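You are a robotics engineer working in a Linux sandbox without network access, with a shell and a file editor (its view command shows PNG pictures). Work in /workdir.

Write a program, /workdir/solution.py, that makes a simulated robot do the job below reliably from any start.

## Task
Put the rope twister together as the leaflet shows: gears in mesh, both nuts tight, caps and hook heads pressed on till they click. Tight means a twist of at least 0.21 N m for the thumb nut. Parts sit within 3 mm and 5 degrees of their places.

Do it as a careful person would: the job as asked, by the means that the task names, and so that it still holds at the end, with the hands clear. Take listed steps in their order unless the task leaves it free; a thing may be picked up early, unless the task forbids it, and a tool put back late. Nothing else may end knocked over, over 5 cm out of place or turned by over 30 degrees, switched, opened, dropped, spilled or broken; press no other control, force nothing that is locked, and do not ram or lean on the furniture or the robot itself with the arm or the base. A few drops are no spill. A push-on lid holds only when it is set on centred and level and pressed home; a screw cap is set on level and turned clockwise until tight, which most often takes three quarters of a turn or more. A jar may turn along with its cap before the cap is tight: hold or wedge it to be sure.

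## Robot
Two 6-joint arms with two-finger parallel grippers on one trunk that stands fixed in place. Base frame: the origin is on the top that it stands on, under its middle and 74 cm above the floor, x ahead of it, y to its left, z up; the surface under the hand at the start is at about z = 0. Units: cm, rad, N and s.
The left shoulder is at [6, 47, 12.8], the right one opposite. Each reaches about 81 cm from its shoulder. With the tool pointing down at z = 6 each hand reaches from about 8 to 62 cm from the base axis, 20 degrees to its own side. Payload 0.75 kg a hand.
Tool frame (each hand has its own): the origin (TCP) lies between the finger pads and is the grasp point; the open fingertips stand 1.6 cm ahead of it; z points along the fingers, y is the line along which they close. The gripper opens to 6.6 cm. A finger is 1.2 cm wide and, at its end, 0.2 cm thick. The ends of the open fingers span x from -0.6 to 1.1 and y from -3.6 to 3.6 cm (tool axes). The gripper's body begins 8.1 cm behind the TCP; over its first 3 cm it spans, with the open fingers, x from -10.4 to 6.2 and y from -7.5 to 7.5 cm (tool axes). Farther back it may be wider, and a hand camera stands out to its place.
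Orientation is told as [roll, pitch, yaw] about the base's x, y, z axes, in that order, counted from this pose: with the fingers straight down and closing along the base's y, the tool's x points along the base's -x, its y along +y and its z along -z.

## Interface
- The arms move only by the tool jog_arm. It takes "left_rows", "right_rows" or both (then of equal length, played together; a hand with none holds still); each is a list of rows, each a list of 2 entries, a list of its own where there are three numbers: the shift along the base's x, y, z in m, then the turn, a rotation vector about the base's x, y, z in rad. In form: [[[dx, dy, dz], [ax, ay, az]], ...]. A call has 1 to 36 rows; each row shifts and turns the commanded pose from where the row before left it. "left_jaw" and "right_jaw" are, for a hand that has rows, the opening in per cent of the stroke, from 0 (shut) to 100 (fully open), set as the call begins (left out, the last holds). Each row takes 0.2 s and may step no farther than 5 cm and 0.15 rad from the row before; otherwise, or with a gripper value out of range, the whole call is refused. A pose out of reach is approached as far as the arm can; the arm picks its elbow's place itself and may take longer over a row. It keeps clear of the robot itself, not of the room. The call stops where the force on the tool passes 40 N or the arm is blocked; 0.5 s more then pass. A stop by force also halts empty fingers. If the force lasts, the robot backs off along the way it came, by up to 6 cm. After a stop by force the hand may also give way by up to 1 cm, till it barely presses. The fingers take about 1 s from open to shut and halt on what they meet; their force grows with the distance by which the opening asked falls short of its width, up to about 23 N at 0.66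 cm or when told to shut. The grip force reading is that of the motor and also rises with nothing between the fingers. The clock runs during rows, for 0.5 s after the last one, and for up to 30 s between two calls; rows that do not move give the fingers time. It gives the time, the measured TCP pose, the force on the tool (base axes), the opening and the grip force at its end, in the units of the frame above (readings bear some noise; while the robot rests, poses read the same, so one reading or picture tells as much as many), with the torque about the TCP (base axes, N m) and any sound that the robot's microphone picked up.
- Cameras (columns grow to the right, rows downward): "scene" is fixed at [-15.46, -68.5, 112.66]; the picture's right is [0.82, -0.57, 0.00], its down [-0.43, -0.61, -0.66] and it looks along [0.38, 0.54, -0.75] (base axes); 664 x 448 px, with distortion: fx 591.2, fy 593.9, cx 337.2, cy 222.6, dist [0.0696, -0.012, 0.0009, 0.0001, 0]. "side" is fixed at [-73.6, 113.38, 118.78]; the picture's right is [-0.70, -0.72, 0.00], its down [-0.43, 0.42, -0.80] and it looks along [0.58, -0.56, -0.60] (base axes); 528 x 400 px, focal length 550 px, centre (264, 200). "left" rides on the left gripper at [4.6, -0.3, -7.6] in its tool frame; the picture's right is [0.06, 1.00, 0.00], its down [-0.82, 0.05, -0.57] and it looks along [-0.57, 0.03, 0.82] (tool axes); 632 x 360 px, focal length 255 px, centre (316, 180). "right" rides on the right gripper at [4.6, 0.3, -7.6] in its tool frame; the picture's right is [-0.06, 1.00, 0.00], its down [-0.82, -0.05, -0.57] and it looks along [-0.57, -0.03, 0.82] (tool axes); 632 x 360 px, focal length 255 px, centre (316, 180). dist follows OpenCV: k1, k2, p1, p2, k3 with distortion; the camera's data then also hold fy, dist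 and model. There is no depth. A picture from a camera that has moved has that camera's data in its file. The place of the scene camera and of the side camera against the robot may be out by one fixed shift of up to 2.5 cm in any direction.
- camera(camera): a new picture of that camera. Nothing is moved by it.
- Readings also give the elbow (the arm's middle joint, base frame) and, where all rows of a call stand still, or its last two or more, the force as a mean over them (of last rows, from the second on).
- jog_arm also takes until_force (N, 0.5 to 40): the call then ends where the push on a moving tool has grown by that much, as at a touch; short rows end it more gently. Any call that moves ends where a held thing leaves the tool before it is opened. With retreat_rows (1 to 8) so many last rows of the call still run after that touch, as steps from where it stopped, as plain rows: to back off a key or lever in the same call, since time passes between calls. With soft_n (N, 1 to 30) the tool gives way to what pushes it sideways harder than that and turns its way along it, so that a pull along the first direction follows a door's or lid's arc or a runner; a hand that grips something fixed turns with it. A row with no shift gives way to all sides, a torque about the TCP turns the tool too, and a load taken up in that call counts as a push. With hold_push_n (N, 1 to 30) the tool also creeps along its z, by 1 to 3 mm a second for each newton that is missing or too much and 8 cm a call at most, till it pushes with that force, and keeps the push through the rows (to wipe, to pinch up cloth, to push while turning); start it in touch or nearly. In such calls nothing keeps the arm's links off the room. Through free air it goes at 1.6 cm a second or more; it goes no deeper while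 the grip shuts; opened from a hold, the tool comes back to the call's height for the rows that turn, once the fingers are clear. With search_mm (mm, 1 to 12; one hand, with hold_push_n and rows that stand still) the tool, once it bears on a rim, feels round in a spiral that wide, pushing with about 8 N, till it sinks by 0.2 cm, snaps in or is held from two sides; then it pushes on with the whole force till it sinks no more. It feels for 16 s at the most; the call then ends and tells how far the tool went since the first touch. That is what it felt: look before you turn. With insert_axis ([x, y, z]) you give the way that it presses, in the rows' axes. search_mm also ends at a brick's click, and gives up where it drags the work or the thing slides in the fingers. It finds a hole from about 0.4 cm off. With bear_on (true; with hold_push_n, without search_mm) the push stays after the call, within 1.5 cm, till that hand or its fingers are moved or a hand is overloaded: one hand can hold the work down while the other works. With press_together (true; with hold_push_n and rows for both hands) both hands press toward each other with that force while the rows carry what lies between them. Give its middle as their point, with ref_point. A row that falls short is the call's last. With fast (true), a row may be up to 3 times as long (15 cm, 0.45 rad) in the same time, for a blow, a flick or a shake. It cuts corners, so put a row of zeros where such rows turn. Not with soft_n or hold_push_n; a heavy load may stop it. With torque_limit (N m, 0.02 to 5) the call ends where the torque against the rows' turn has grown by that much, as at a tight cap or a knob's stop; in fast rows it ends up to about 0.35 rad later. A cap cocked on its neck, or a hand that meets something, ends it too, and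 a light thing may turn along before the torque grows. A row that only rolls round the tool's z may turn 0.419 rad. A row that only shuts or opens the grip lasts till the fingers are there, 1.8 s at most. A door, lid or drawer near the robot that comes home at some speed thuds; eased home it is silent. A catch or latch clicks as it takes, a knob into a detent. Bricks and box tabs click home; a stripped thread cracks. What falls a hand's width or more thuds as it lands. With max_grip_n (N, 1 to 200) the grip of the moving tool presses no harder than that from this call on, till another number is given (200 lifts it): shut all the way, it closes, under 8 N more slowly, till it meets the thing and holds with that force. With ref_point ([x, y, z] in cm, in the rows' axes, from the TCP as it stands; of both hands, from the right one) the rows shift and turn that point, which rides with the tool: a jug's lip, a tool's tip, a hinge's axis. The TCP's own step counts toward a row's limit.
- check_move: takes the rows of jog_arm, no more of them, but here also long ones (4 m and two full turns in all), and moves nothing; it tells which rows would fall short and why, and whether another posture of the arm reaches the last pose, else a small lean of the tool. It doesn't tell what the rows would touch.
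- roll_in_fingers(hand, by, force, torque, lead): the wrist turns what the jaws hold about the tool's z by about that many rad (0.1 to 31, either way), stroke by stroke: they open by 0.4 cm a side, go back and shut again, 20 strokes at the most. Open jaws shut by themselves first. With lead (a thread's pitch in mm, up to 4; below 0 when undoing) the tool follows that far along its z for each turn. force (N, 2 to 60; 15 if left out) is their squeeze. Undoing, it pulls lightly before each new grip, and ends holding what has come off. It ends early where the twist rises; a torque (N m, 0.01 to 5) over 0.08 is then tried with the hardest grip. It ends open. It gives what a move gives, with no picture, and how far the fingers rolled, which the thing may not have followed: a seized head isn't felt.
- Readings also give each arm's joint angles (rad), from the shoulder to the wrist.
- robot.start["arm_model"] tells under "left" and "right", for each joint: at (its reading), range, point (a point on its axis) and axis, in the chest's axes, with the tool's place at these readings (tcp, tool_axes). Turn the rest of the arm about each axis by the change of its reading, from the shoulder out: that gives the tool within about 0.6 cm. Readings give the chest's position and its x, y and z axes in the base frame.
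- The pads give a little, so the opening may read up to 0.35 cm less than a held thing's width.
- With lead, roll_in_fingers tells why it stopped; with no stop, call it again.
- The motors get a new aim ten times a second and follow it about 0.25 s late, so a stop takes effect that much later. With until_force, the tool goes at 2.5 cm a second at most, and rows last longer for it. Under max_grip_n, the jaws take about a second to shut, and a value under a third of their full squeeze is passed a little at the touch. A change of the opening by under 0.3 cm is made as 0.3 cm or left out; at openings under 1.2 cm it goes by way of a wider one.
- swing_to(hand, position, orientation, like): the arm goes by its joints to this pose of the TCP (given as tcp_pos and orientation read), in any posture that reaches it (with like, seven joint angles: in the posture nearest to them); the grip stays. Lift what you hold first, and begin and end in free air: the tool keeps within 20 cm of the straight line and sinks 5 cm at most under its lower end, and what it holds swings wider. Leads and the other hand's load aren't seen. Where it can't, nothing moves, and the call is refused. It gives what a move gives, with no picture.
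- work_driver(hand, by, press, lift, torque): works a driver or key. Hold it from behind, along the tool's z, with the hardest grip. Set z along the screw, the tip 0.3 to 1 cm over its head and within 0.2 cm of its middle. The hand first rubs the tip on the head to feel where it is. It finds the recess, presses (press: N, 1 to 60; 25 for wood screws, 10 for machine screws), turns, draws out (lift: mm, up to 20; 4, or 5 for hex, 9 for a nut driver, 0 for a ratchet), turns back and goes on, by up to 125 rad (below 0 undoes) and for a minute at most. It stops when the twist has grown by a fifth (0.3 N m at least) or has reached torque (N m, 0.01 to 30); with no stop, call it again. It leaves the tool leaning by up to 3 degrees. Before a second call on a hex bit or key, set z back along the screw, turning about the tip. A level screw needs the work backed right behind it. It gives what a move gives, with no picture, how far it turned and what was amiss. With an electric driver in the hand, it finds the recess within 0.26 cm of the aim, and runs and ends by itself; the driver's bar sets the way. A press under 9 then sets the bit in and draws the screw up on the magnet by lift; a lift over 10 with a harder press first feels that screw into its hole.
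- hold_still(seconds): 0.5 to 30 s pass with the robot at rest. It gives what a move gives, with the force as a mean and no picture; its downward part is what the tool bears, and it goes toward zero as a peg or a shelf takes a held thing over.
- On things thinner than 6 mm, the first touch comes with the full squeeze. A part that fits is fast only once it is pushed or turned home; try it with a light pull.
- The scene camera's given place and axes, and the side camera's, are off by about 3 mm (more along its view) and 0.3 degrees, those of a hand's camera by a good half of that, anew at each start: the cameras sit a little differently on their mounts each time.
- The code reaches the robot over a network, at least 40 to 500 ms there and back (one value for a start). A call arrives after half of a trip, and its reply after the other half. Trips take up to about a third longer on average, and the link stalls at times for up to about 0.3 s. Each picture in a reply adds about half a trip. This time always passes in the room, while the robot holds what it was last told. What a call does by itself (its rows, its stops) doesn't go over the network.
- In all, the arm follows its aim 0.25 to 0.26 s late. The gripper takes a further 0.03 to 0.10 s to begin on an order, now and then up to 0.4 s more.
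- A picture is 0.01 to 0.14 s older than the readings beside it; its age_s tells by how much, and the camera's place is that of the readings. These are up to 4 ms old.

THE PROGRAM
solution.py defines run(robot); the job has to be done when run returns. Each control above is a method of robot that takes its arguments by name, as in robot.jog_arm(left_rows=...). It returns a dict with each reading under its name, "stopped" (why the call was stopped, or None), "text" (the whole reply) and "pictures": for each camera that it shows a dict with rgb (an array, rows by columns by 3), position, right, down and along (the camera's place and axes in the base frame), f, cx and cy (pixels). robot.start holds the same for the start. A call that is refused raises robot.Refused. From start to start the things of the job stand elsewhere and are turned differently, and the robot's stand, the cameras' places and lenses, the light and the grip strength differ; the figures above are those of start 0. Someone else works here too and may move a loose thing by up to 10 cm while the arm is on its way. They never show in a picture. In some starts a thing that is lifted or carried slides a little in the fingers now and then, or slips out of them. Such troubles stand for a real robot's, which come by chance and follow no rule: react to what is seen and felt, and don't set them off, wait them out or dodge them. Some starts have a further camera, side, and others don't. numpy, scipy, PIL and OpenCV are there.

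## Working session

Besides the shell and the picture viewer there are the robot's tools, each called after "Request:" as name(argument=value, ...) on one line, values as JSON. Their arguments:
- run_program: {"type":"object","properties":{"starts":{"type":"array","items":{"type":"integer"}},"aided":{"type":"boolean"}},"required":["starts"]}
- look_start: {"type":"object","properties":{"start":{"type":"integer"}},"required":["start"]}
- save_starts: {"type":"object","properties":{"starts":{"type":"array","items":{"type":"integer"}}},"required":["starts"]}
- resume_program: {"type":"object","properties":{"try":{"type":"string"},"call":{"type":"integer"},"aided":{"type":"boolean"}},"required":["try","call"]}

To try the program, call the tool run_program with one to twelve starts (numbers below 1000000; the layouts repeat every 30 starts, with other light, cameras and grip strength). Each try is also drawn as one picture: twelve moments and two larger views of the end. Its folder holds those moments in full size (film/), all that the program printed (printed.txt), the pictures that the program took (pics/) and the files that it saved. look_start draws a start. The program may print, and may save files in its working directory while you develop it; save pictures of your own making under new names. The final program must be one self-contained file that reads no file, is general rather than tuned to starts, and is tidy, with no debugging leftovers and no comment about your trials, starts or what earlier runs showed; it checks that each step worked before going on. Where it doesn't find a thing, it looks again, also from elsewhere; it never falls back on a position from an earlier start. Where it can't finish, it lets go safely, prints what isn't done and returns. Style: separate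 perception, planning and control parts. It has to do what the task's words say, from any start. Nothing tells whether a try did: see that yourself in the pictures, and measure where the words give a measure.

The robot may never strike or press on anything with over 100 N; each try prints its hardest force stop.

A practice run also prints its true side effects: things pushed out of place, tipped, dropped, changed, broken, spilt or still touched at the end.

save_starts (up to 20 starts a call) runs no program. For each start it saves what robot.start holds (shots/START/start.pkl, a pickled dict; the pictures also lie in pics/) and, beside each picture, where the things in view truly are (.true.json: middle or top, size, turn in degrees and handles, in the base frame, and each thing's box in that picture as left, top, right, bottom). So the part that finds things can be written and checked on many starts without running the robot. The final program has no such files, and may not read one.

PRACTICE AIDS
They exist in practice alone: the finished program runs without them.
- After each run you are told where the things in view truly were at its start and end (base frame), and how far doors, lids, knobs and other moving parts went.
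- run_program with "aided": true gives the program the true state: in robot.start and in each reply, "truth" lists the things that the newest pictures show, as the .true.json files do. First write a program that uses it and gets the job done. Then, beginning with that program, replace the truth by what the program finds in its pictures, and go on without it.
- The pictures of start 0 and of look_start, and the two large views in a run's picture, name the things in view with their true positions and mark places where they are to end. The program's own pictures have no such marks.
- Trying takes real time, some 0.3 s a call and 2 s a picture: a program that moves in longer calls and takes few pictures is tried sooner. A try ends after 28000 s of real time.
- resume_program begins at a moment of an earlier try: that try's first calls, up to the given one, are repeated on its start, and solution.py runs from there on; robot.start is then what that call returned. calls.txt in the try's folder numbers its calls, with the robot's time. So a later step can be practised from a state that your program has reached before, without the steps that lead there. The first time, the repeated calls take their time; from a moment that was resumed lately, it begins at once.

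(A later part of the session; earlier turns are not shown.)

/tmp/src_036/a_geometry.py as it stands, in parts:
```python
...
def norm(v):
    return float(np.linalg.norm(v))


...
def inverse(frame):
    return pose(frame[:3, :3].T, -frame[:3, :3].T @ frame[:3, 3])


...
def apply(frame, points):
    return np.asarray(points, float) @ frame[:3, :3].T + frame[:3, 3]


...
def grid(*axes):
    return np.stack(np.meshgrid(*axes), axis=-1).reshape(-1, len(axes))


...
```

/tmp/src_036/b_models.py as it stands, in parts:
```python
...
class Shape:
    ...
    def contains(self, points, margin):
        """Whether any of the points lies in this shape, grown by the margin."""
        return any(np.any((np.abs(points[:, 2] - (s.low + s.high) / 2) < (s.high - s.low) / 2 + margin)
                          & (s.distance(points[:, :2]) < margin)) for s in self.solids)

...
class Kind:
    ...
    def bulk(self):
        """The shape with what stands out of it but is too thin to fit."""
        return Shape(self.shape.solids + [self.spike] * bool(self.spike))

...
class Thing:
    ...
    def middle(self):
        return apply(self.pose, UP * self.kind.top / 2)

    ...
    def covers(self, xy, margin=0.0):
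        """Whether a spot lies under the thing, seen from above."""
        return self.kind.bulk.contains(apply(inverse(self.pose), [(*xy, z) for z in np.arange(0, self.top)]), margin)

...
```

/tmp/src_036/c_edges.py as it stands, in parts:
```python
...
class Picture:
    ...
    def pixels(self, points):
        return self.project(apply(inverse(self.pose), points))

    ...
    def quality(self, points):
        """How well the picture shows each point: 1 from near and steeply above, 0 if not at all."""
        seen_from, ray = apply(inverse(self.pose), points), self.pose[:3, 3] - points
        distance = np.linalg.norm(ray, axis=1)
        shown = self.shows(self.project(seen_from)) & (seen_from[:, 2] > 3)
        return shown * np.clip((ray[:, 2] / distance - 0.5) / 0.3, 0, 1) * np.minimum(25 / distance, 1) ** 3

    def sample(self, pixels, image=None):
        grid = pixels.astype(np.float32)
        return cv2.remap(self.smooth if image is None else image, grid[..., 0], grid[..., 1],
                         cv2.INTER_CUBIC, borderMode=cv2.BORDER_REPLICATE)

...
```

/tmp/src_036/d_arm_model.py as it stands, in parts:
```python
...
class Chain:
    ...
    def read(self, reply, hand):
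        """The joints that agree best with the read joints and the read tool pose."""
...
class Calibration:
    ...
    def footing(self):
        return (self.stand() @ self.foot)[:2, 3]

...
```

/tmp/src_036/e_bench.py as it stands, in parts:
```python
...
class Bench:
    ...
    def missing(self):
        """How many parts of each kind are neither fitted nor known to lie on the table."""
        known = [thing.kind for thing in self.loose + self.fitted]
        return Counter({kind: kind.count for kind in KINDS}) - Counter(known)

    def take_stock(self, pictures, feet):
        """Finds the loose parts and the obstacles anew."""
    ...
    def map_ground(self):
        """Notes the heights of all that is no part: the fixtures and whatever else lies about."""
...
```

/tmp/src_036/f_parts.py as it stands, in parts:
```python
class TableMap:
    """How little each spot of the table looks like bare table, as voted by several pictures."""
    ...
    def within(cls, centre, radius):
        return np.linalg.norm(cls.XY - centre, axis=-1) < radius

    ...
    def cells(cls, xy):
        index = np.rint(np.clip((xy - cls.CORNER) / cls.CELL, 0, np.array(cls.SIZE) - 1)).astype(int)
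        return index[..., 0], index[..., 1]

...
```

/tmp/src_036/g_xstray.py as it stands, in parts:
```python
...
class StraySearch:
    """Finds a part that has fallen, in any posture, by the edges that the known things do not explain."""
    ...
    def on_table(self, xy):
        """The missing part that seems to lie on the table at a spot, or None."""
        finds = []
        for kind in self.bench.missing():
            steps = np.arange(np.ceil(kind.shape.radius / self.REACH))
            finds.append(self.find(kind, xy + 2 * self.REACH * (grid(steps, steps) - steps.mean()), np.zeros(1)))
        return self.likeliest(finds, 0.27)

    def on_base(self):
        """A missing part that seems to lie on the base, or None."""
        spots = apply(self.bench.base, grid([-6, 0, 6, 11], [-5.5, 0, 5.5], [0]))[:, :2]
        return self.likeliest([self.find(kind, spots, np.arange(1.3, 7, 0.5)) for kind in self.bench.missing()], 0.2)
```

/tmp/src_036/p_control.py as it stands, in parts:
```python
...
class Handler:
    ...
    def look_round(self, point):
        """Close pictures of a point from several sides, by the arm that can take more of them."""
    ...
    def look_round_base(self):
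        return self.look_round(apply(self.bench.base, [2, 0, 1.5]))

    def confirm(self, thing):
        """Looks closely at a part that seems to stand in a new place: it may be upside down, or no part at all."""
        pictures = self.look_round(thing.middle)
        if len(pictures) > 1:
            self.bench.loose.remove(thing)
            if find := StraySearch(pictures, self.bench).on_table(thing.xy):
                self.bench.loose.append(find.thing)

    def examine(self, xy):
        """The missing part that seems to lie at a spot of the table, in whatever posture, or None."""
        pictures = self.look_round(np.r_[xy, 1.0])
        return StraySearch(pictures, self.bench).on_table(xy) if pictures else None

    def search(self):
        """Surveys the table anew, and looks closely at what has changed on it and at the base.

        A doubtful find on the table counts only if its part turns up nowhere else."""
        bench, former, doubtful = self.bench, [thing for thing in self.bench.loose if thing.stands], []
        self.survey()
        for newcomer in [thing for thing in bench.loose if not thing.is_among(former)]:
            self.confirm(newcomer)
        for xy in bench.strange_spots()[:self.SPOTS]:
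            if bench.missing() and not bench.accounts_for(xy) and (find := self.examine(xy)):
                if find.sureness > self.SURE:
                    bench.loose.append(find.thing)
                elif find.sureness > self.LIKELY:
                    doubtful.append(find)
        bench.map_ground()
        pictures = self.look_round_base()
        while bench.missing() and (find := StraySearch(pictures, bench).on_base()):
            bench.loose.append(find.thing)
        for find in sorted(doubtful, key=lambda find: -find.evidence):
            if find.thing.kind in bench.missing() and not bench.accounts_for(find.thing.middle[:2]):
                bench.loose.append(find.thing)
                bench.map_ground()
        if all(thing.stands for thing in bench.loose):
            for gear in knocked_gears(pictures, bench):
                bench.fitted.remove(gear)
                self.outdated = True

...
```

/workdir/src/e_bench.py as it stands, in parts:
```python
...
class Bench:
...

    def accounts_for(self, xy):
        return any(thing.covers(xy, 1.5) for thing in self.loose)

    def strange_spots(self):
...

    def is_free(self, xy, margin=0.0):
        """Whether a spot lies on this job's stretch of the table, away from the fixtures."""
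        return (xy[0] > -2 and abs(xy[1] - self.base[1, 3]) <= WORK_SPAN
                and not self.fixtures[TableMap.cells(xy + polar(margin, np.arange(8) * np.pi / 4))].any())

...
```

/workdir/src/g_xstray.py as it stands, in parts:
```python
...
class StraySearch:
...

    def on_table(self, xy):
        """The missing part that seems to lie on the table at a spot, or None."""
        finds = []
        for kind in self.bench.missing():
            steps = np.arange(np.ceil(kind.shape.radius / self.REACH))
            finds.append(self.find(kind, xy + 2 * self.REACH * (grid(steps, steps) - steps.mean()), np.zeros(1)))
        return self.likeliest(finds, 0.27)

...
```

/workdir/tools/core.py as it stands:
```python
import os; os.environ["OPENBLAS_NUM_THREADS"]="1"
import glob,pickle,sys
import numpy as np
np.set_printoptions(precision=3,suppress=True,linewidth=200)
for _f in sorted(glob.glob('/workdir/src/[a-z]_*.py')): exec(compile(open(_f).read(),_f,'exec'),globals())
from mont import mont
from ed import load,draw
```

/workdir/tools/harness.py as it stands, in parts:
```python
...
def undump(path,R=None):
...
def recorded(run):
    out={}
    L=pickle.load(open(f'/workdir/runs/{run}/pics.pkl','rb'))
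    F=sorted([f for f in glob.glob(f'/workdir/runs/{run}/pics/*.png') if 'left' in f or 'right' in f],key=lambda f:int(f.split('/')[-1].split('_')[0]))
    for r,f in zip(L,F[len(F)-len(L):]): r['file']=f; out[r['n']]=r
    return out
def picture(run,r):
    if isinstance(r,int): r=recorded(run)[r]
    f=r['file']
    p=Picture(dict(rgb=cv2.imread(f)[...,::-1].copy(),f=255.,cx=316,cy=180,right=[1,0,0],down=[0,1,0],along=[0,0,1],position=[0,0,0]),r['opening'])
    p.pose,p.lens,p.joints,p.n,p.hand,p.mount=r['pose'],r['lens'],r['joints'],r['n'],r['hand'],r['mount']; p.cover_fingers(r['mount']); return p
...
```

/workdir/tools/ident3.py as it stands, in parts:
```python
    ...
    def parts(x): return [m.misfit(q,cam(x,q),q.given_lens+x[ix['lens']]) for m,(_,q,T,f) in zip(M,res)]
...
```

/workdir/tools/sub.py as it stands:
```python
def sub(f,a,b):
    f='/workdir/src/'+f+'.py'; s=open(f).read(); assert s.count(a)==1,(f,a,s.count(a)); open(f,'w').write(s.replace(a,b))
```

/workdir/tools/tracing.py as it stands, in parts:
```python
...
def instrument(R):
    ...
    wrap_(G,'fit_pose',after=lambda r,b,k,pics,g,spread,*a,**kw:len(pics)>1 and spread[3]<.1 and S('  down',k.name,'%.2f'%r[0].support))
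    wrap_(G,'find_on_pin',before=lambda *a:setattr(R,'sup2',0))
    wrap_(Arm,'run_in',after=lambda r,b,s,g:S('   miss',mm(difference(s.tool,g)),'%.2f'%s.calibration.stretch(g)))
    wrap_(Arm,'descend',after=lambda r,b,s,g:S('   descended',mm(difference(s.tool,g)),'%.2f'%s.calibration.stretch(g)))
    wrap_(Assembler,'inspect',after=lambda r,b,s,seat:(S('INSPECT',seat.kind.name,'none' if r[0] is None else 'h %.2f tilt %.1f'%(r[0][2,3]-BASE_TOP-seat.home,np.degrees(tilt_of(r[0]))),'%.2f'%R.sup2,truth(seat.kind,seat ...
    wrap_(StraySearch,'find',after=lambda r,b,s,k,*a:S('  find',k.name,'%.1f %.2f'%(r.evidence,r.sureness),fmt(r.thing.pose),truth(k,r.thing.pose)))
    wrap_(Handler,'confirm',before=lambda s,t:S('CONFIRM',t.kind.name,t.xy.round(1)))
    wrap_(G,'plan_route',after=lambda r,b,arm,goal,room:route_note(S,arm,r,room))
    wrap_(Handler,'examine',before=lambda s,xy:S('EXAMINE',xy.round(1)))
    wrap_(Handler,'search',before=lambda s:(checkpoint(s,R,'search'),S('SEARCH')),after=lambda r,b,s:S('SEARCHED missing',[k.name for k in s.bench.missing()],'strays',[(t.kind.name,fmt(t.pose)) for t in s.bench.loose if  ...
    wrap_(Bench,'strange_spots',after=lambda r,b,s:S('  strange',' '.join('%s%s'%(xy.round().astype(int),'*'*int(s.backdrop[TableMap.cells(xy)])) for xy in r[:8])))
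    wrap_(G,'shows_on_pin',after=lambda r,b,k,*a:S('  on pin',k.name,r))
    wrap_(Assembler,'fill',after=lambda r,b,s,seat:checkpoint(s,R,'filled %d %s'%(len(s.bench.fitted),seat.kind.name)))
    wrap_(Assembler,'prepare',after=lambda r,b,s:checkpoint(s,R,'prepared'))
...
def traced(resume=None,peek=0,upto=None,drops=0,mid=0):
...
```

```bash
cd /workdir; cat > tools/busy.py <<'E'
import sys; sys.path.insert(0,'/workdir/tools')
from harness import *
def busy(ss,thing):
    pts=np.c_[thing.middle[:2]+grid(*[np.arange(-9,9.1,.2)]*2),np.zeros(91*91)]
    r=np.linalg.norm(pts[:,:2]-thing.middle[:2],axis=1); pts=pts[r<thing.kind.shape.radius+3]+UP*1.2
    pts=pts[~ss.bench.table.on_base[TableMap.cells(pts[:,:2])]]
    tot=0;w=0
    for p,m in zip(ss.pictures,ss.maps[1]):
        q=p.quality(pts)
        if q.max()<=0: continue
        v=p.sample(p.pixels(pts)[None],m.max(axis=0).astype(np.float32))[0]
        tot=tot+q*v; w=w+q
    return np.sum(np.maximum(tot/(w+.05)-.15,0))*.04
for run,cks in (('037_start158',(502,592,676,764)),('037_start173',(376,454,527,601))):
    rec=recorded(run)
    for ck in cks:
        a=undump('runs/%s/ck/%d.pkl'%(run,ck)); b=a.bench
        ns=[n for n in sorted(rec) if n>ck][:16]; pics=[picture(run,rec[n]) for n in ns]
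        b.take_stock(pics,[x.calibration.footing() for x in (a.fitter,a.helper)])
        t=time.time(); ss=StraySearch(pics,b); t1=time.time()-t
        print(run,ck,'%.1f'%t1,' '.join('%s%s:%.1f'%(t.kind.name[:2],t.xy.round().astype(int),v) for v,t in sorted([(busy(ss,t),t) for t in b.loose],key=lambda x:-x[0])))
E
python3 tools/busy.py
```

```text
037_start158 502 1.5 cr[25 -2]:17.6 ho[44 42]:12.2 sp[ 8 34]:6.3 ho[43 -1]:4.9 ho[32 28]:4.1 sp[23 17]:3.4 th[19 14]:3.1 ho[31 34]:2.9 th[39 -4]:2.7 ax[ 37 -14]:1.4 ax[14 -2]:1.0
037_start158 592 1.1 cr[25 -2]:17.7 ho[44 42]:13.3 sp[ 8 34]:6.9 ho[32 28]:4.0 ho[43 -1]:4.0 ho[31 34]:3.2 sp[23 17]:2.9 th[19 14]:2.7 th[39 -3]:2.1 ax[ 37 -14]:1.0 ax[14 -2]:0.9
037_start158 676 0.7 cr[25 -2]:15.9 ho[44 42]:11.7 sp[ 8 34]:6.1 ho[32 28]:4.0 ho[43 -1]:3.6 th[19 14]:3.1 sp[23 17]:2.9 ho[31 35]:2.5 th[39 -3]:1.9 ax[ 37 -14]:1.7 ax[14 -2]:1.0
037_start158 764 1.2 cr[25 -2]:16.1 ho[44 42]:12.8 sp[ 8 34]:6.7 ho[43 -1]:3.9 ho[32 28]:3.8 ho[31 34]:3.1 sp[23 17]:2.9 th[39 -3]:2.9 th[19 14]:2.8 ax[ 37 -14]:1.4 ax[14 -2]:0.8
037_start173 376 1.0 ho[39 33]:13.2 ho[30 -2]:10.4 cr[20 -3]:10.0 ho[55 -5]:4.4 ho[25 10]:3.7 th[45 -1]:3.1 th[18  9]:3.1 ax[18 15]:1.8 sp[21 38]:1.2 sp[29 31]:1.1 ax[ 43 -10]:1.0
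037_start173 454 0.9 ho[39 33]:14.9 cr[20 -3]:12.5 ho[30 -2]:11.3 ho[55 -5]:5.2 th[45 -1]:5.0 ho[25 10]:4.2 th[18  9]:3.0 ax[18 15]:2.2 sp[21 38]:1.5 sp[29 31]:1.1 ax[ 43 -10]:0.7
037_start173 527 1.3 ho[39 33]:14.9 cr[20 -3]:12.2 ho[30 -2]:11.4 ho[55 -5]:5.0 ho[25 10]:4.0 th[45 -1]:3.8 th[18  9]:3.0 ax[18 15]:2.0 sp[21 38]:1.6 sp[29 31]:1.2 ax[ 43 -10]:1.0
037_start173 601 1.0 ho[39 33]:15.1 ho[30 -2]:10.6 cr[20 -3]:10.3 ho[55 -5]:4.9 ho[25 10]:4.2 th[45 -1]:3.9 th[18  9]:2.8 ax[18 15]:2.0 sp[21 38]:1.1 ax[ 43 -10]:1.0 sp[29 31]:1.0
```

```bash
cd /workdir; cat > tools/busy.py <<'E'
import sys; sys.path.insert(0,'/workdir/tools')
from harness import *
for run,cks in (('037_start158',(502,592,676,764)),('037_start173',(376,454,527,601))):
    rec=recorded(run)
    for ck in cks:
        a=undump('runs/%s/ck/%d.pkl'%(run,ck)); b=a.bench
        odd=b.table.odd*~b.table.on_base*(b.fixtures==0)
        print(run,ck,' '.join('%s%s:%.1f'%(t.kind.name[:2],t.xy.round().astype(int),v) for v,t in sorted([(odd[TableMap.within(t.middle[:2],t.kind.shape.radius+3)].sum()/16,t) for t in b.loose],key=lambda x:-x[0])))
E
python3 tools/busy.py; grep -n "DROP" runs/037_start158/log.txt runs/037_start173/log.txt | cut -c1-220; sed -n 1420,1464p runs/037_start158/log.txt | grep -v "^#\|sight" | cut -c1-170
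```

```text
037_start158 502 ho[44 42]:100.7 cr[25 -2]:54.5 th[39 -3]:13.0 ho[43 -1]:12.5 th[19 14]:12.0 ho[32 28]:12.0 sp[23 17]:9.1 ho[31 34]:8.8 sp[ 8 34]:8.8 ax[14 -2]:5.6 ax[ 37 -14]:5.3
037_start158 592 ho[44 42]:99.3 cr[25 -2]:54.0 ho[43 -1]:14.4 th[39 -4]:13.9 th[19 14]:12.8 ho[32 28]:12.4 sp[ 8 34]:11.3 sp[23 17]:9.4 ho[31 34]:8.7 ax[14 -2]:5.6 ax[ 37 -14]:5.6
037_start158 676 ho[44 42]:98.5 cr[25 -2]:55.9 th[39 -3]:13.9 ho[43 -1]:13.1 ho[32 28]:11.0 th[19 14]:10.9 sp[23 17]:9.0 sp[ 8 34]:8.9 ho[31 34]:8.7 ax[14 -2]:5.6 ax[ 37 -14]:4.9
037_start158 764 ho[44 42]:105.0 cr[25 -2]:50.9 th[39 -3]:13.3 ho[43 -1]:12.6 th[19 14]:11.7 ho[32 28]:11.6 sp[23 17]:8.9 ho[31 35]:8.6 ax[ 37 -14]:8.4 sp[ 8 34]:7.8 ax[14 -2]:5.3
037_start173 376 ho[38 33]:107.0 cr[20 -4]:56.7 ho[30 -2]:26.2 ho[56 -4]:21.4 th[45 -1]:18.9 ho[25 10]:15.7 th[18  9]:13.3 sp[21 38]:7.1 ax[ 43 -10]:6.8 ax[18 15]:6.5 sp[29 31]:6.2
037_start173 454 ho[39 33]:112.1 cr[20 -3]:54.5 ho[30 -2]:23.9 th[45 -1]:16.3 ho[25 10]:15.7 th[18  9]:13.5 ho[55 -6]:12.6 sp[21 38]:7.5 ax[18 15]:7.1 ax[ 43 -10]:7.0 sp[29 31]:6.7
037_start173 527 ho[39 33]:108.6 cr[20 -3]:53.3 ho[30 -2]:24.7 th[45 -1]:19.9 ho[55 -5]:15.7 ho[25 10]:15.3 th[18  9]:12.9 sp[21 38]:7.3 ax[18 15]:6.8 ax[ 43 -10]:6.7 sp[29 31]:6.1
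037_start173 601 ho[39 33]:108.0 cr[20 -3]:56.0 ho[30 -2]:26.7 th[45 -1]:16.9 ho[25 10]:15.6 ho[55 -5]:15.1 th[18  9]:13.6 ax[ 43 -10]:7.1 sp[21 38]:6.9 ax[18 15]:6.9 sp[29 31]:6.3
runs/037_start158/log.txt:146:DROP right 6/12 small gear [([24.4, -2.6, 5.4], 0), ([42.3, -14.1, 2.0], 0), ([32.9, -20.9, 2.0], 0)]
runs/037_start173/log.txt:151:DROP right 5/12 small gear [([48.6, -17.6, 2.0], 0), ([38.5, -18.7, 2.0], 0), ([29.9, -0.5, 1.3], 114)]
STOCK missing {'small gear': 1} leaflet [48.25  5.5 ] cr[25 -2] sp[23 17] sp[ 8 34] ho[44 42] th[19 14] th[39 -3] ax[ 37 -14] ax[14 -2] ho[43 -1] ho[32 28] ho[31 34]
  strange [ 44 -26]* [ 48 -26]* [ 33 -26]*
EXAMINE [ 44.  -26.2]
  find small gear 2.8 0.18 [46.23 -26.68 -0.46] yaw 8 tilt 32.2 TRUE [24.4, -2.6, 5.4] yaw 90.0 tilt 0
EXAMINE [ 48.  -26.2]
  find small gear 2.2 0.14 [46.49 -23.80 1.35] yaw 38 tilt 33.4 TRUE [24.4, -2.6, 5.4] yaw 90.0 tilt 0
EXAMINE [ 33.2 -26. ]
  find small gear 2.4 0.16 [31.81 -28.96 2.90] yaw 3 tilt 140.3 TRUE [24.4, -2.6, 5.4] yaw 90.0 tilt 0
  find small gear 2.7 0.16 [43.53 8.76 6.74] yaw 72 tilt 51.8 TRUE [39.0, 12.2, 3.8] yaw 130.0 tilt 0
  on pin small gear True
  on pin small gear True
SEARCHED missing ['small gear'] strays [] outdated False
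```

```bash
cd /workdir; cat > /tmp/e1.py <<'E'
import sys; sys.path.insert(0,'/workdir/tools')
from sub import sub
sub('e_bench','''    def is_free(self, xy, margin=0.0):''','''    def hosts(self):
        """The loose parts on or against which another may hide; those with the most around them come first."""
        odd = self.table.odd * ~self.table.on_base
        return sorted(self.loose, key=lambda thing: -odd[TableMap.within(thing.xy, thing.kind.shape.radius + 3)].sum())

    def is_free(self, xy, margin=0.0):''')
sub('g_xstray','''    def on_table(self, xy):
        """The missing part that seems to lie on the table at a spot, or None."""
        finds = []
        for kind in self.bench.missing():
            steps = np.arange(np.ceil(kind.shape.radius / self.REACH))
            finds.append(self.find(kind, xy + 2 * self.REACH * (grid(steps, steps) - steps.mean()), np.zeros(1)))
''','''    def on_table(self, xy, host=None):
        """The missing part that seems to lie at a spot, or on or against the part that stands there, or None."""
        finds, heights = [], np.arange(0, host.kind.end + 0.3, 0.5) if host else np.zeros(1)
        for kind in self.bench.missing():
            steps = np.arange(np.ceil((kind.shape.radius + (host.kind.shape.radius if host else 0)) / self.REACH))
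            finds.append(self.find(kind, xy + 2 * self.REACH * (grid(steps, steps) - steps.mean()), heights))
''')
sub('p_control','''    def examine(self, xy):
        """The missing part that seems to lie at a spot of the table, in whatever posture, or None."""
        pictures = self.look_round(np.r_[xy, 1.0])
        return StraySearch(pictures, self.bench).on_table(xy) if pictures else None
''','''    def examine(self, xy, host=None):
        """Looks closely at a spot, and notes a missing part that surely lies there. Returns the doubtful finds."""
        pictures = self.look_round(np.r_[xy, 1.0]) if self.bench.missing() else []
        find = StraySearch(pictures, self.bench).on_table(xy, host) if pictures else None
        if find and find.sureness > self.SURE:
            self.bench.add_loose(find.thing)
        return [find] if find and self.LIKELY < find.sureness <= self.SURE else []
''')
sub('p_control','''        """Surveys the table anew, and looks closely at what has changed on it and at the base.

        A doubtful find on the table counts only if its part turns up nowhere else."""''','''        """Surveys the table anew, and looks closely at what has changed on it, at the base and at the other parts.

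        A doubtful find on the table counts only if its part turns up nowhere else."""''')
sub('p_control','''            if bench.missing() and not bench.accounts_for(xy) and (find := self.examine(xy)):
                if find.sureness > self.SURE:
                    bench.loose.append(find.thing)
                elif find.sureness > self.LIKELY:
                    doubtful.append(find)
        bench.map_ground()
        pictures = self.look_round_base()
        while bench.missing() and (find := StraySearch(pictures, bench).on_base()):
            bench.loose.append(find.thing)
        for find in sorted(doubtful, key=lambda find: -find.evidence):
            if find.thing.kind in bench.missing() and not bench.accounts_for(find.thing.middle[:2]):
                bench.loose.append(find.thing)
                bench.map_ground()
''','''            if not bench.accounts_for(xy):
                doubtful += self.examine(xy)
        pictures = self.look_round_base()
        while bench.missing() and (find := StraySearch(pictures, bench).on_base()):
            bench.add_loose(find.thing)
        for host in bench.hosts()[:self.SPOTS]:
            doubtful += self.examine(host.xy, host)
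        for find in sorted(doubtful, key=lambda find: -find.evidence):
            if find.thing.kind in bench.missing() and not bench.overlaps(find.thing):
                bench.add_loose(find.thing)
''')
sub('p_control','''                self.bench.loose.append(find.thing)

    def examine''','''                self.bench.add_loose(find.thing)

    def examine''')
sub('e_bench','''    def accounts_for(self, xy):
        return any(thing.covers(xy, 1.5) for thing in self.loose)
''','''    def add_loose(self, thing):
        self.loose.append(thing)
        self.map_ground()

    def accounts_for(self, xy):
        return any(thing.covers(xy, 1.5) for thing in self.loose)

    def overlaps(self, thing):
        """Whether a part would share its place with a loose one."""
        return any(other.kind.bulk.contains(apply(inverse(other.pose), [thing.middle]), 0.3)
                   or norm(other.middle - thing.middle) < 1.2 for other in self.loose)
''')
E
python3 /tmp/e1.py; sed -i "s/wrap_(Handler,'examine',before=lambda s,xy:S('EXAMINE',xy.round(1)))/wrap_(Handler,'examine',before=lambda s,xy,host=None:s.bench.missing() and S('EXAMINE',xy.round(1),host and host.kind.name))/" tools/tracing.py
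python3 - <<'E'
import sys; sys.path.insert(0,'/workdir/tools')
import re
s=open('/workdir/src/p_control.py').read()
i=s.index('    def confirm'); print(s[i:i+2600])
E
cat tools/core.py; grep -n "checkpoint" runs/037_start158/log.txt runs/037_start173/log.txt | head -20
```

```text
    def confirm(self, thing):
        """Looks closely at a part that seems to stand in a new place: it may be upside down, or no part at all."""
        pictures = self.look_round(thing.middle)
        if len(pictures) > 1:
            self.bench.loose.remove(thing)
            if find := StraySearch(pictures, self.bench).on_table(thing.xy):
                self.bench.add_loose(find.thing)

    def examine(self, xy, host=None):
        """Looks closely at a spot, and notes a missing part that surely lies there. Returns the doubtful finds."""
        pictures = self.look_round(np.r_[xy, 1.0]) if self.bench.missing() else []
        find = StraySearch(pictures, self.bench).on_table(xy, host) if pictures else None
        if find and find.sureness > self.SURE:
            self.bench.add_loose(find.thing)
        return [find] if find and self.LIKELY < find.sureness <= self.SURE else []

    def search(self):
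        """Surveys the table anew, and looks closely at what has changed on it, at the base and at the other parts.

        A doubtful find on the table counts only if its part turns up nowhere else."""
        bench, former, doubtful = self.bench, [thing for thing in self.bench.loose if thing.stands], []
        self.survey()
        for newcomer in [thing for thing in bench.loose if not thing.is_among(former)]:
            self.confirm(newcomer)
        for xy in bench.strange_spots()[:self.SPOTS]:
            if not bench.accounts_for(xy):
                doubtful += self.examine(xy)
        pictures = self.look_round_base()
        while bench.missing() and (find := StraySearch(pictures, bench).on_base()):
            bench.add_loose(find.thing)
        for host in bench.hosts()[:self.SPOTS]:
            doubtful += self.examine(host.xy, host)
        for find in sorted(doubtful, key=lambda find: -find.evidence):
            if find.thing.kind in bench.missing() and not bench.overlaps(find.thing):
                bench.add_loose(find.thing)
        if all(thing.stands for thing in bench.loose):
            for gear in knocked_gears(pictures, bench):
                bench.fitted.remove(gear)
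                self.outdated = True

    def lose(self, thing=None):
        if thing in self.bench.loose:
            self.bench.loose.remove(thing)
        self.outdated = True
        return Trouble("a part is not where it should be")

    def watch_load(self, arm):
        """Takes a picture, and makes sure of the part in the fingers and of how it sits."""
        picture = self.look(arm)
        if not arm.holds(arm.load.width) or not arm.load.follow(pict
import os; os.environ["OPENBLAS_NUM_THREADS"]="1"
import glob,pickle,sys
import numpy as np
np.set_printoptions(precision=3,suppress=True,linewidth=200)
for _f in sorted(glob.glob('/workdir/src/[a-z]_*.py')): exec(compile(open(_f).read(),_f,'exec'),globals())
from mont import mont
from ed import load,draw
runs/037_start158/log.txt:76:== checkpoint 82 prepared real 96 cpu 18
runs/037_start158/log.txt:119:== checkpoint 106 filled 1 centre gear real 121 cpu 20
runs/037_start158/log.txt:164:== checkpoint 138 search real 157 cpu 25
runs/037_start158/log.txt:293:== checkpoint 250 search real 423 cpu 115
runs/037_start158/log.txt:421:== checkpoint 359 filled 2 small gear real 761 cpu 204
runs/037_start158/log.txt:498:== checkpoint 406 filled 3 small gear real 824 cpu 208
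runs/037_start158/log.txt:499:== checkpoint 406 search real 824 cpu 208
runs/037_start158/log.txt:604:== checkpoint 502 search real 1101 cpu 289
runs/037_start158/log.txt:699:== checkpoint 592 search real 1329 cpu 348
runs/037_start158/log.txt:790:== checkpoint 676 search real 1546 cpu 411
runs/037_start158/log.txt:886:== checkpoint 764 search real 1767 cpu 475
runs/037_start158/log.txt:999:== checkpoint 872 search real 2065 cpu 568
runs/037_start158/log.txt:1102:== checkpoint 966 search real 2305 cpu 641
runs/037_start158/log.txt:1198:== checkpoint 1054 search real 2591 cpu 735
runs/037_start158/log.txt:1292:== checkpoint 1142 search real 2884 cpu 835
runs/037_start158/log.txt:1387:== checkpoint 1230 search real 3162 cpu 939
runs/037_start173/log.txt:77:== checkpoint 82 prepared real 109 cpu 18
runs/037_start173/log.txt:128:== checkpoint 110 filled 1 centre gear real 146 cpu 20
runs/037_start173/log.txt:169:== checkpoint 142 search real 186 cpu 25
runs/037_start173/log.txt:299:== checkpoint 241 filled 2 small gear real 418 cpu 91
```

```bash
cd /workdir; python3 - <<'E'
import sys; sys.path.insert(0,'/workdir/tools')
from sub import sub
sub('p_control','''            self.confirm(newcomer)
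''','''            self.confirm(newcomer)
        bench.map_ground()
''')
E
cat > solution.py <<'E'
import sys; sys.path.insert(0,'/workdir/tools')
from tracing import traced
run=traced(resume=('037_start158',138),upto=5)
E
sed -n 140,166p runs/037_start158/log.txt | cut -c1-160; sed -n 132,140p runs/037_start158/calls.txt | cut -c1-150
```

```text
  follow True 1.00 (-0.3 0.0 0.8|-4 8 -3) [30.08 -10.97 4.20] yaw 24 tilt 0.1 TRUE [29.1, -11.8, 6.2] yaw 68.0 tilt 0
SETDOWN [18.00 5.00 0.00] yaw 77 tilt 0.0
# 119 t184 jog_ r 6 [-4.94  8.93  3.29]  -> [24.87, -3.43, 12.14] F [-4.1, -7.9, -2.6] op 1.08  
# 120 t185 jog_ r 2 [-2.88  3.47 -0.07] {'right_jaw': 25.45} -> [21.92, 0.03, 12.06] F [-3.1, -9.9, -3.1] op 1.66  
# 121 t186 jog_ r 3 [ 0.25 -0.17  3.37]  -> [21.88, 0.1, 13.43] F [-0.6, -0.1, -4.7] op 1.66  
# 122 t187 jog_ r 1 [0. 0. 0.] {'right_jaw': 0.0} -> [21.87, 0.15, 13.52] F [1.0, 0.1, -4.7] op 0.0  
DROP right 6/12 small gear [([24.4, -2.6, 5.4], 0), ([42.3, -14.1, 2.0], 0), ([32.9, -20.9, 2.0], 0)]
!! TROUBLE dropped
# 124 t189 jog_ r 3 [-0.07  0.05 -0.28]  -> [21.87, 0.15, 13.62] F [-0.4, -1.2, -3.4] op 0.0  
# 125 t190 jog_ r 3 [0.   0.01 0.01]  -> [21.8, 0.23, 13.71] F [-1.7, -2.5, -3.7] op 0.0  
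# 126 t191 jog_ r 1 [0. 0. 0.] {'right_jaw': 12.88} -> [21.8, 0.24, 13.73] F [-0.4, 0.2, 1.2] op 0.79  
# 127 t193 jog_ r 6 [-0.1   0.02  5.45]  -> [21.86, 0.46, 18.56] F [-0.8, -0.3, -5.1] op 0.79  
# 128 t196 jog_ r 13 [  6.74 -37.06   1.78]  -> [28.9, -36.46, 22.46] F [6.4, 2.4, 2.2] op 0.79  
# 129 t199 jog_ l 9 [  3.06 -22.37  -5.68] {'left_jaw': 100.0} -> [30.9, 16.42, 16.88] F [-4.8, 5.5, -1.9] op 6.59  
  sight l (0.0 -0.0 -0.0|-0 -0 -0)
# 131 t204 jog_ l 21 [ 0.75 -4.77  0.39] {'left_jaw': 100.0} -> [31.89, 11.52, 17.27] F [-2.4, 4.6, -0.2] op 6.59  
  sight l (-0.1 0.1 0.0|-0 -0 0)
# 133 t211 jog_ l 32 [ 6.76  7.27 -1.49] {'left_jaw': 100.0} -> [38.58, 18.56, 15.83] F [-3.5, 2.5, 0.1] op 6.59  
  sight l (0.0 -0.1 -0.0|0 0 -0)
# 135 t216 jog_ l 21 [-14.83  -2.81  -4.75] {'left_jaw': 100.0} -> [24.01, 15.82, 10.57] F [2.1, -6.8, -0.3] op 6.59  
  sight l (0.1 0.1 0.2|0 1 0)
# 137 t222 jog_ l 26 [9.78 3.2  4.37] {'left_jaw': 100.0} -> [33.46, 18.92, 14.63] F [2.9, -4.3, -1.9] op 6.59  
  sight l (-0.0 -0.0 0.2|-0 -1 -0)
  on pin small gear False
== checkpoint 138 search real 157 cpu 25
SEARCH
# 139 t229 jog_ l 26 [-5.49 19.64  6.  ]  -> [28.16, 38.47, 21.17] F [0.4, -0.5, -3.9] op 6.59  
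132 203.9 s camera
133 211.1 s jog_arm
134 211.2 s camera
135 216.3 s jog_arm
136 216.3 s camera
137 222.4 s jog_arm
138 222.4 s camera
139 229.2 s jog_arm
140 232.8 s jog_arm
```

Request:
resume_program(try="037_start158", call=138, aided=true)

```text
start 158: the program ran to its end; ended at 1021 s after 331 calls; force stops 0; side effects: none; picture: runs/038_start158/film.png
truly, at the start (base frame, cm): centre gear middle [22.5, 27.2, 1.7], turned -126.0 degrees; crank gear middle [23.9, -2.2, 3.2], turned 138.0 degrees; horseshoe plate middle [44.5, 40.3, 0.5], turned 133.0 degrees; small gear middle [29.2, -11.9, 2.0], turned 68.0 degrees; small gear middle [42.3, -14.1, 2.0], turned 41.0 degrees; small gear middle [32.9, -20.9, 2.0], turned 111.0 degrees; plate spacer middle [8.0, 33.5, 0.7], turned -172.0 degrees; plate spacer middle [22.8, 16.6, 0.7], turned -171.0 degrees; hook head middle [30.9, 33.6, 2.1], turned -178.0 degrees; hook head middle [32.0, 26.7, 2.1], turned -148.0 degrees; hook head middle [42.1, -2.1, 2.1], turned -3.0 degrees; thumb nut middle [37.9, -4.4, 0.9], turned -9.0 degrees; axle cap middle [35.9, -14.6, 0.8], turned 167.0 degrees; thumb nut middle [18.2, 13.6, 0.9], turned -164.0 degrees; axle cap middle [13.2, -2.4, 0.8], turned 118.0 degrees; dowel blank middle [47.0, -52.7, 2.8], turned -90.0 degrees
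truly, at the end (base frame, cm): centre gear middle [34.5, 14.8, 3.5], turned -171.0 degrees; crank gear middle [34.6, 7.6, 5.0], turned -77.0 degrees; horseshoe plate middle [44.5, 40.3, 0.5], turned 133.0 degrees; small gear middle [39.0, 12.1, 3.8], turned -140.0 degrees; small gear middle [30.0, 12.1, 3.8], turned 100.0 degrees; small gear middle [34.5, 19.9, 3.8], turned 160.0 degrees; plate spacer middle [8.0, 33.5, 0.7], turned -172.0 degrees; plate spacer middle [22.8, 16.6, 0.7], turned -171.0 degrees; hook head middle [30.9, 33.6, 2.1], turned -178.0 degrees; hook head middle [32.0, 26.7, 2.1], turned -148.0 degrees; hook head middle [42.1, -2.1, 2.1], turned -3.0 degrees; thumb nut middle [37.9, -4.4, 0.9], turned -9.0 degrees; axle cap middle [35.9, -14.6, 0.8], turned 167.0 degrees; thumb nut middle [18.2, 13.6, 0.9], turned -164.0 degrees; axle cap middle [13.2, -2.4, 0.8], turned 118.0 degrees; guide bridge middle [31.5, -30.8, 1.1], turned -90.0 degrees
```

```bash
cd /workdir; grep -v "^#\|sight\|miss (" runs/038_start158/log.txt | head -50 | cut -c1-190; cat > solution.py <<'E'
import sys; sys.path.insert(0,'/workdir/tools')
from tracing import traced
run=traced(resume=('037_start173',142),upto=5)
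E
```

```text
== checkpoint 138 search real 0 cpu 1
SEARCH
STOCK missing {'small gear': 1} leaflet [48.25  5.5 ] sm[ 43 -13] sm[ 34 -20] cr[25 -2] sp[23 17] sp[ 8 34] ho[44 42] th[19 14] th[39 -3] ax[ 37 -14] ax[14 -2] ho[31 35] ho[32 28] ho[43 -1]
  strange [ 44 -26]* [ 48 -26]* [ 34 -26]*
EXAMINE [ 44.  -26.2] None
  find small gear 2.5 0.16 [46.60 -28.13 0.14] yaw -71 tilt 147.9 TRUE [42.3, -14.1, 2.0] yaw 41.0 tilt 0
EXAMINE [ 47.8 -26. ] None
  find small gear 1.3 0.10 [47.14 -26.11 0.03] yaw 25 tilt 34.9 TRUE [42.3, -14.1, 2.0] yaw 41.0 tilt 0
EXAMINE [ 33.8 -26.2] None
  find small gear 3.2 0.20 [36.61 -28.61 1.99] yaw -10 tilt 27.8 TRUE [32.9, -20.9, 2.0] yaw 111.0 tilt 0
  find small gear 3.4 0.18 [42.81 10.56 8.80] yaw 62 tilt 53.2 TRUE [24.4, -2.6, 5.4] yaw 90.0 tilt 0
EXAMINE [43.7 42.1] horseshoe plate
  find small gear 1.1 0.08 [52.36 32.24 4.90] yaw -75 tilt 139.4 TRUE [24.4, -2.6, 5.4] yaw 90.0 tilt 0
EXAMINE [24.9 -1.7] crank gear
  find small gear 16.0 0.51 [25.14 -1.97 3.49] yaw 1 tilt 0.2 TRUE [24.4, -2.6, 5.4] yaw 90.0 tilt 0
SEARCHED missing [] strays [('small gear', '[25.14 -1.97 3.49] yaw 1 tilt 0.2')] outdated False
PICK small gear left [25.14 -1.97 3.49] yaw 1 tilt 0.2 lean 0.00 wt 0.00 op 1.6 cost 1.5 spot [22.00 7.00 0.00] yaw 112 tilt 0.0
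  again True 0.95 [25.12 -1.94 3.45] yaw 1 tilt 0.0 (-0.2 0.3 -0.5|3 -0 -4) TRUE [24.4, -2.6, 5.4] yaw 90.0 tilt 0
  again True 0.91 [25.10 -1.95 3.44] yaw 1 tilt 0.0 (-0.1 -0.0 -0.1|1 -0 1) TRUE [24.4, -2.6, 5.4] yaw 90.0 tilt 0
   descended (0.2 0.9 0.7|3 0 7) 0.90
  down small gear 0.90
  pinched (0.1 0.2 -0.2|0 -0 0)
  load 135 [0.26 0.01 3.65] bias (-0.1 0.0 0.4|0 3 -0)
  follow True 0.99 (-0.2 -0.0 0.4|-0 2 0) [25.01 -1.96 7.74] yaw 1 tilt 0.0 TRUE [24.4, -2.6, 9.8] yaw 90.0 tilt 0
SETDOWN [22.00 7.00 0.00] yaw 112 tilt 0.0
  follow True 1.04 (0.2 0.1 -0.9|-4 -10 -3) [22.27 6.87 5.86] yaw 112 tilt 2.1 TRUE [21.6, 6.3, 7.8] yaw -160.0 tilt 2
== checkpoint 250 search real 595 cpu 247
SEARCH
STOCK missing {} leaflet [48.25  5.5 ] sm[ 43 -13] sm[22  7] sm[ 29 -21] cr[25 -2] sp[ 8 34] sp[23 17] ho[44 42] th[39 -3] th[19 14] ax[ 37 -14] ax[14 -2] ho[43 -1] ho[31 34] ho[32 27]
CONFIRM small gear [22.1  7. ]
  find small gear 23.1 0.75 [22.10 7.07 0.00] yaw 21 tilt 0.0 TRUE [21.6, 6.5, 2.0] yaw -160.0 tilt 0
CONFIRM small gear [ 29.1 -20.5]
  find small gear 15.1 0.59 [28.98 -20.58 0.00] yaw 67 tilt 0.0 TRUE [27.9, -21.2, 2.0] yaw 110.0 tilt 0
  strange [ 44 -26]* [ 32 -26]*
SEARCHED missing [] strays [] outdated False
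PICK small gear left [22.10 7.07 0.00] yaw 21 tilt 0.0 lean 0.00 wt 0.00 op 1.6 cost 0.0 
  again True 0.91 [22.11 7.05 -0.03] yaw 21 tilt 0.2 (0.0 -0.2 -0.3|3 2 0) TRUE [21.6, 6.5, 2.0] yaw -160.0 tilt 0
  again True 0.94 [22.13 7.04 -0.01] yaw 21 tilt 0.2 (0.2 -0.1 0.3|-2 1 -1) TRUE [21.6, 6.5, 2.0] yaw -160.0 tilt 0
   descended (-0.3 0.3 -0.5|0 -5 8) 0.74
  down small gear 0.90
  pinched (-0.2 0.1 0.0|-1 -1 4)
  load 133 [0.31 0.01 3.19] bias (0.1 -0.0 -0.3|0 -3 0)
  follow True 1.01 (-0.8 0.1 1.8|-5 10 0) [22.11 6.82 4.05] yaw 22 tilt 0.3 TRUE [21.5, 6.3, 6.2] yaw -160.0 tilt 0
  follow True 1.01 (0.0 -0.1 0.0|4 1 2) [39.40 12.56 7.57] yaw 42 tilt 1.5 TRUE [38.8, 11.7, 9.7] yaw -140.0 tilt 2
  follow True 0.96 (0.1 0.1 -0.2|-2 -2 -4) [39.43 13.05 4.13] yaw 42 tilt 0.2 TRUE [38.9, 12.1, 6.2] yaw -140.0 tilt 1
  follow True 0.92 (0.3 0.0 -0.6|-1 -2 -1) [39.32 13.14 3.44] yaw 41 tilt 0.1 TRUE [38.8, 12.2, 5.5] yaw -140.0 tilt 0
  follow True 0.91 (-0.1 -0.0 0.1|0 -0 0) [39.56 13.20 3.39] yaw 41 tilt 0.1 TRUE [39.1, 12.2, 5.5] yaw -141.0 tilt 0
  follow True 0.94 (0.1 -0.0 -0.2|0 0 0) [39.28 13.20 3.41] yaw 41 tilt 0.1 TRUE [38.8, 12.2, 5.4] yaw -140.0 tilt 0
  follow True 0.91 (-0.1 0.1 0.2|-1 0 -1) [39.48 13.01 3.38] yaw 42 tilt 0.1 TRUE [39.0, 12.1, 5.5] yaw -140.0 tilt 0
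  follow True 0.92 (0.1 -0.0 -0.1|-0 -0 1) [39.34 13.18 3.36] yaw 41 tilt 0.1 TRUE [38.8, 12.2, 5.4] yaw -140.0 tilt 0
```

Request:
resume_program(try="037_start173", call=142, aided=true)

```text
start 173: the program ran to its end; ended at 5160 s after 1160 calls; force stops 0; side effects: none; picture: runs/039_start173/film.png
truly, at the start (base frame, cm): centre gear middle [18.6, 27.8, 1.7], turned 50.0 degrees; crank gear middle [21.0, -3.2, 3.2], turned -14.0 degrees; horseshoe plate middle [39.4, 33.7, 0.5], turned 178.0 degrees; small gear middle [48.6, -17.6, 2.0], turned 38.0 degrees; small gear middle [38.5, -18.7, 2.0], turned 82.0 degrees; small gear middle [35.6, -10.6, 2.0], turned 160.0 degrees; plate spacer middle [20.7, 38.0, 0.7], turned 121.0 degrees; plate spacer middle [28.8, 31.7, 0.7], turned 37.0 degrees; hook head middle [55.3, -4.9, 2.1], turned 124.0 degrees; hook head middle [30.6, -2.2, 2.1], turned 115.0 degrees; hook head middle [24.9, 10.8, 2.1], turned -81.0 degrees; thumb nut middle [18.5, 9.3, 0.9], turned 55.0 degrees; axle cap middle [17.7, 15.5, 0.8], turned 94.0 degrees; thumb nut middle [45.2, -0.3, 0.9], turned -87.0 degrees; axle cap middle [43.2, -9.2, 0.8], turned 10.0 degrees; dowel blank middle [47.0, -52.7, 2.8], turned -90.0 degrees
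truly, at the end (base frame, cm): centre gear middle [34.5, 14.7, 3.5], turned 86.0 degrees; crank gear middle [21.0, -3.2, 3.2], turned -14.0 degrees; horseshoe plate middle [39.4, 33.7, 0.5], turned 178.0 degrees; small gear middle [34.5, 20.0, 3.8], turned 123.0 degrees; small gear middle [39.0, 12.2, 3.8], turned -177.0 degrees; small gear middle [29.9, -0.5, 1.3], turned 110.0 degrees; plate spacer middle [20.7, 38.0, 0.7], turned 121.0 degrees; plate spacer middle [28.8, 31.7, 0.7], turned 37.0 degrees; hook head middle [55.3, -4.9, 2.1], turned 124.0 degrees; hook head middle [30.7, -2.0, 2.1], turned 112.0 degrees; hook head middle [24.9, 10.8, 2.1], turned -81.0 degrees; thumb nut middle [18.5, 9.3, 0.9], turned 55.0 degrees; axle cap middle [17.7, 15.5, 0.8], turned 94.0 degrees; thumb nut middle [45.2, -0.3, 0.9], turned -87.0 degrees; axle cap middle [43.2, -9.2, 0.8], turned 10.0 degrees; guide bridge middle [31.5, -30.8, 1.1], turned -90.0 degrees
Stopped: the small gear would not go home (no small gear is to be seen within reach). Not fitted: small gear, crank gear.
```

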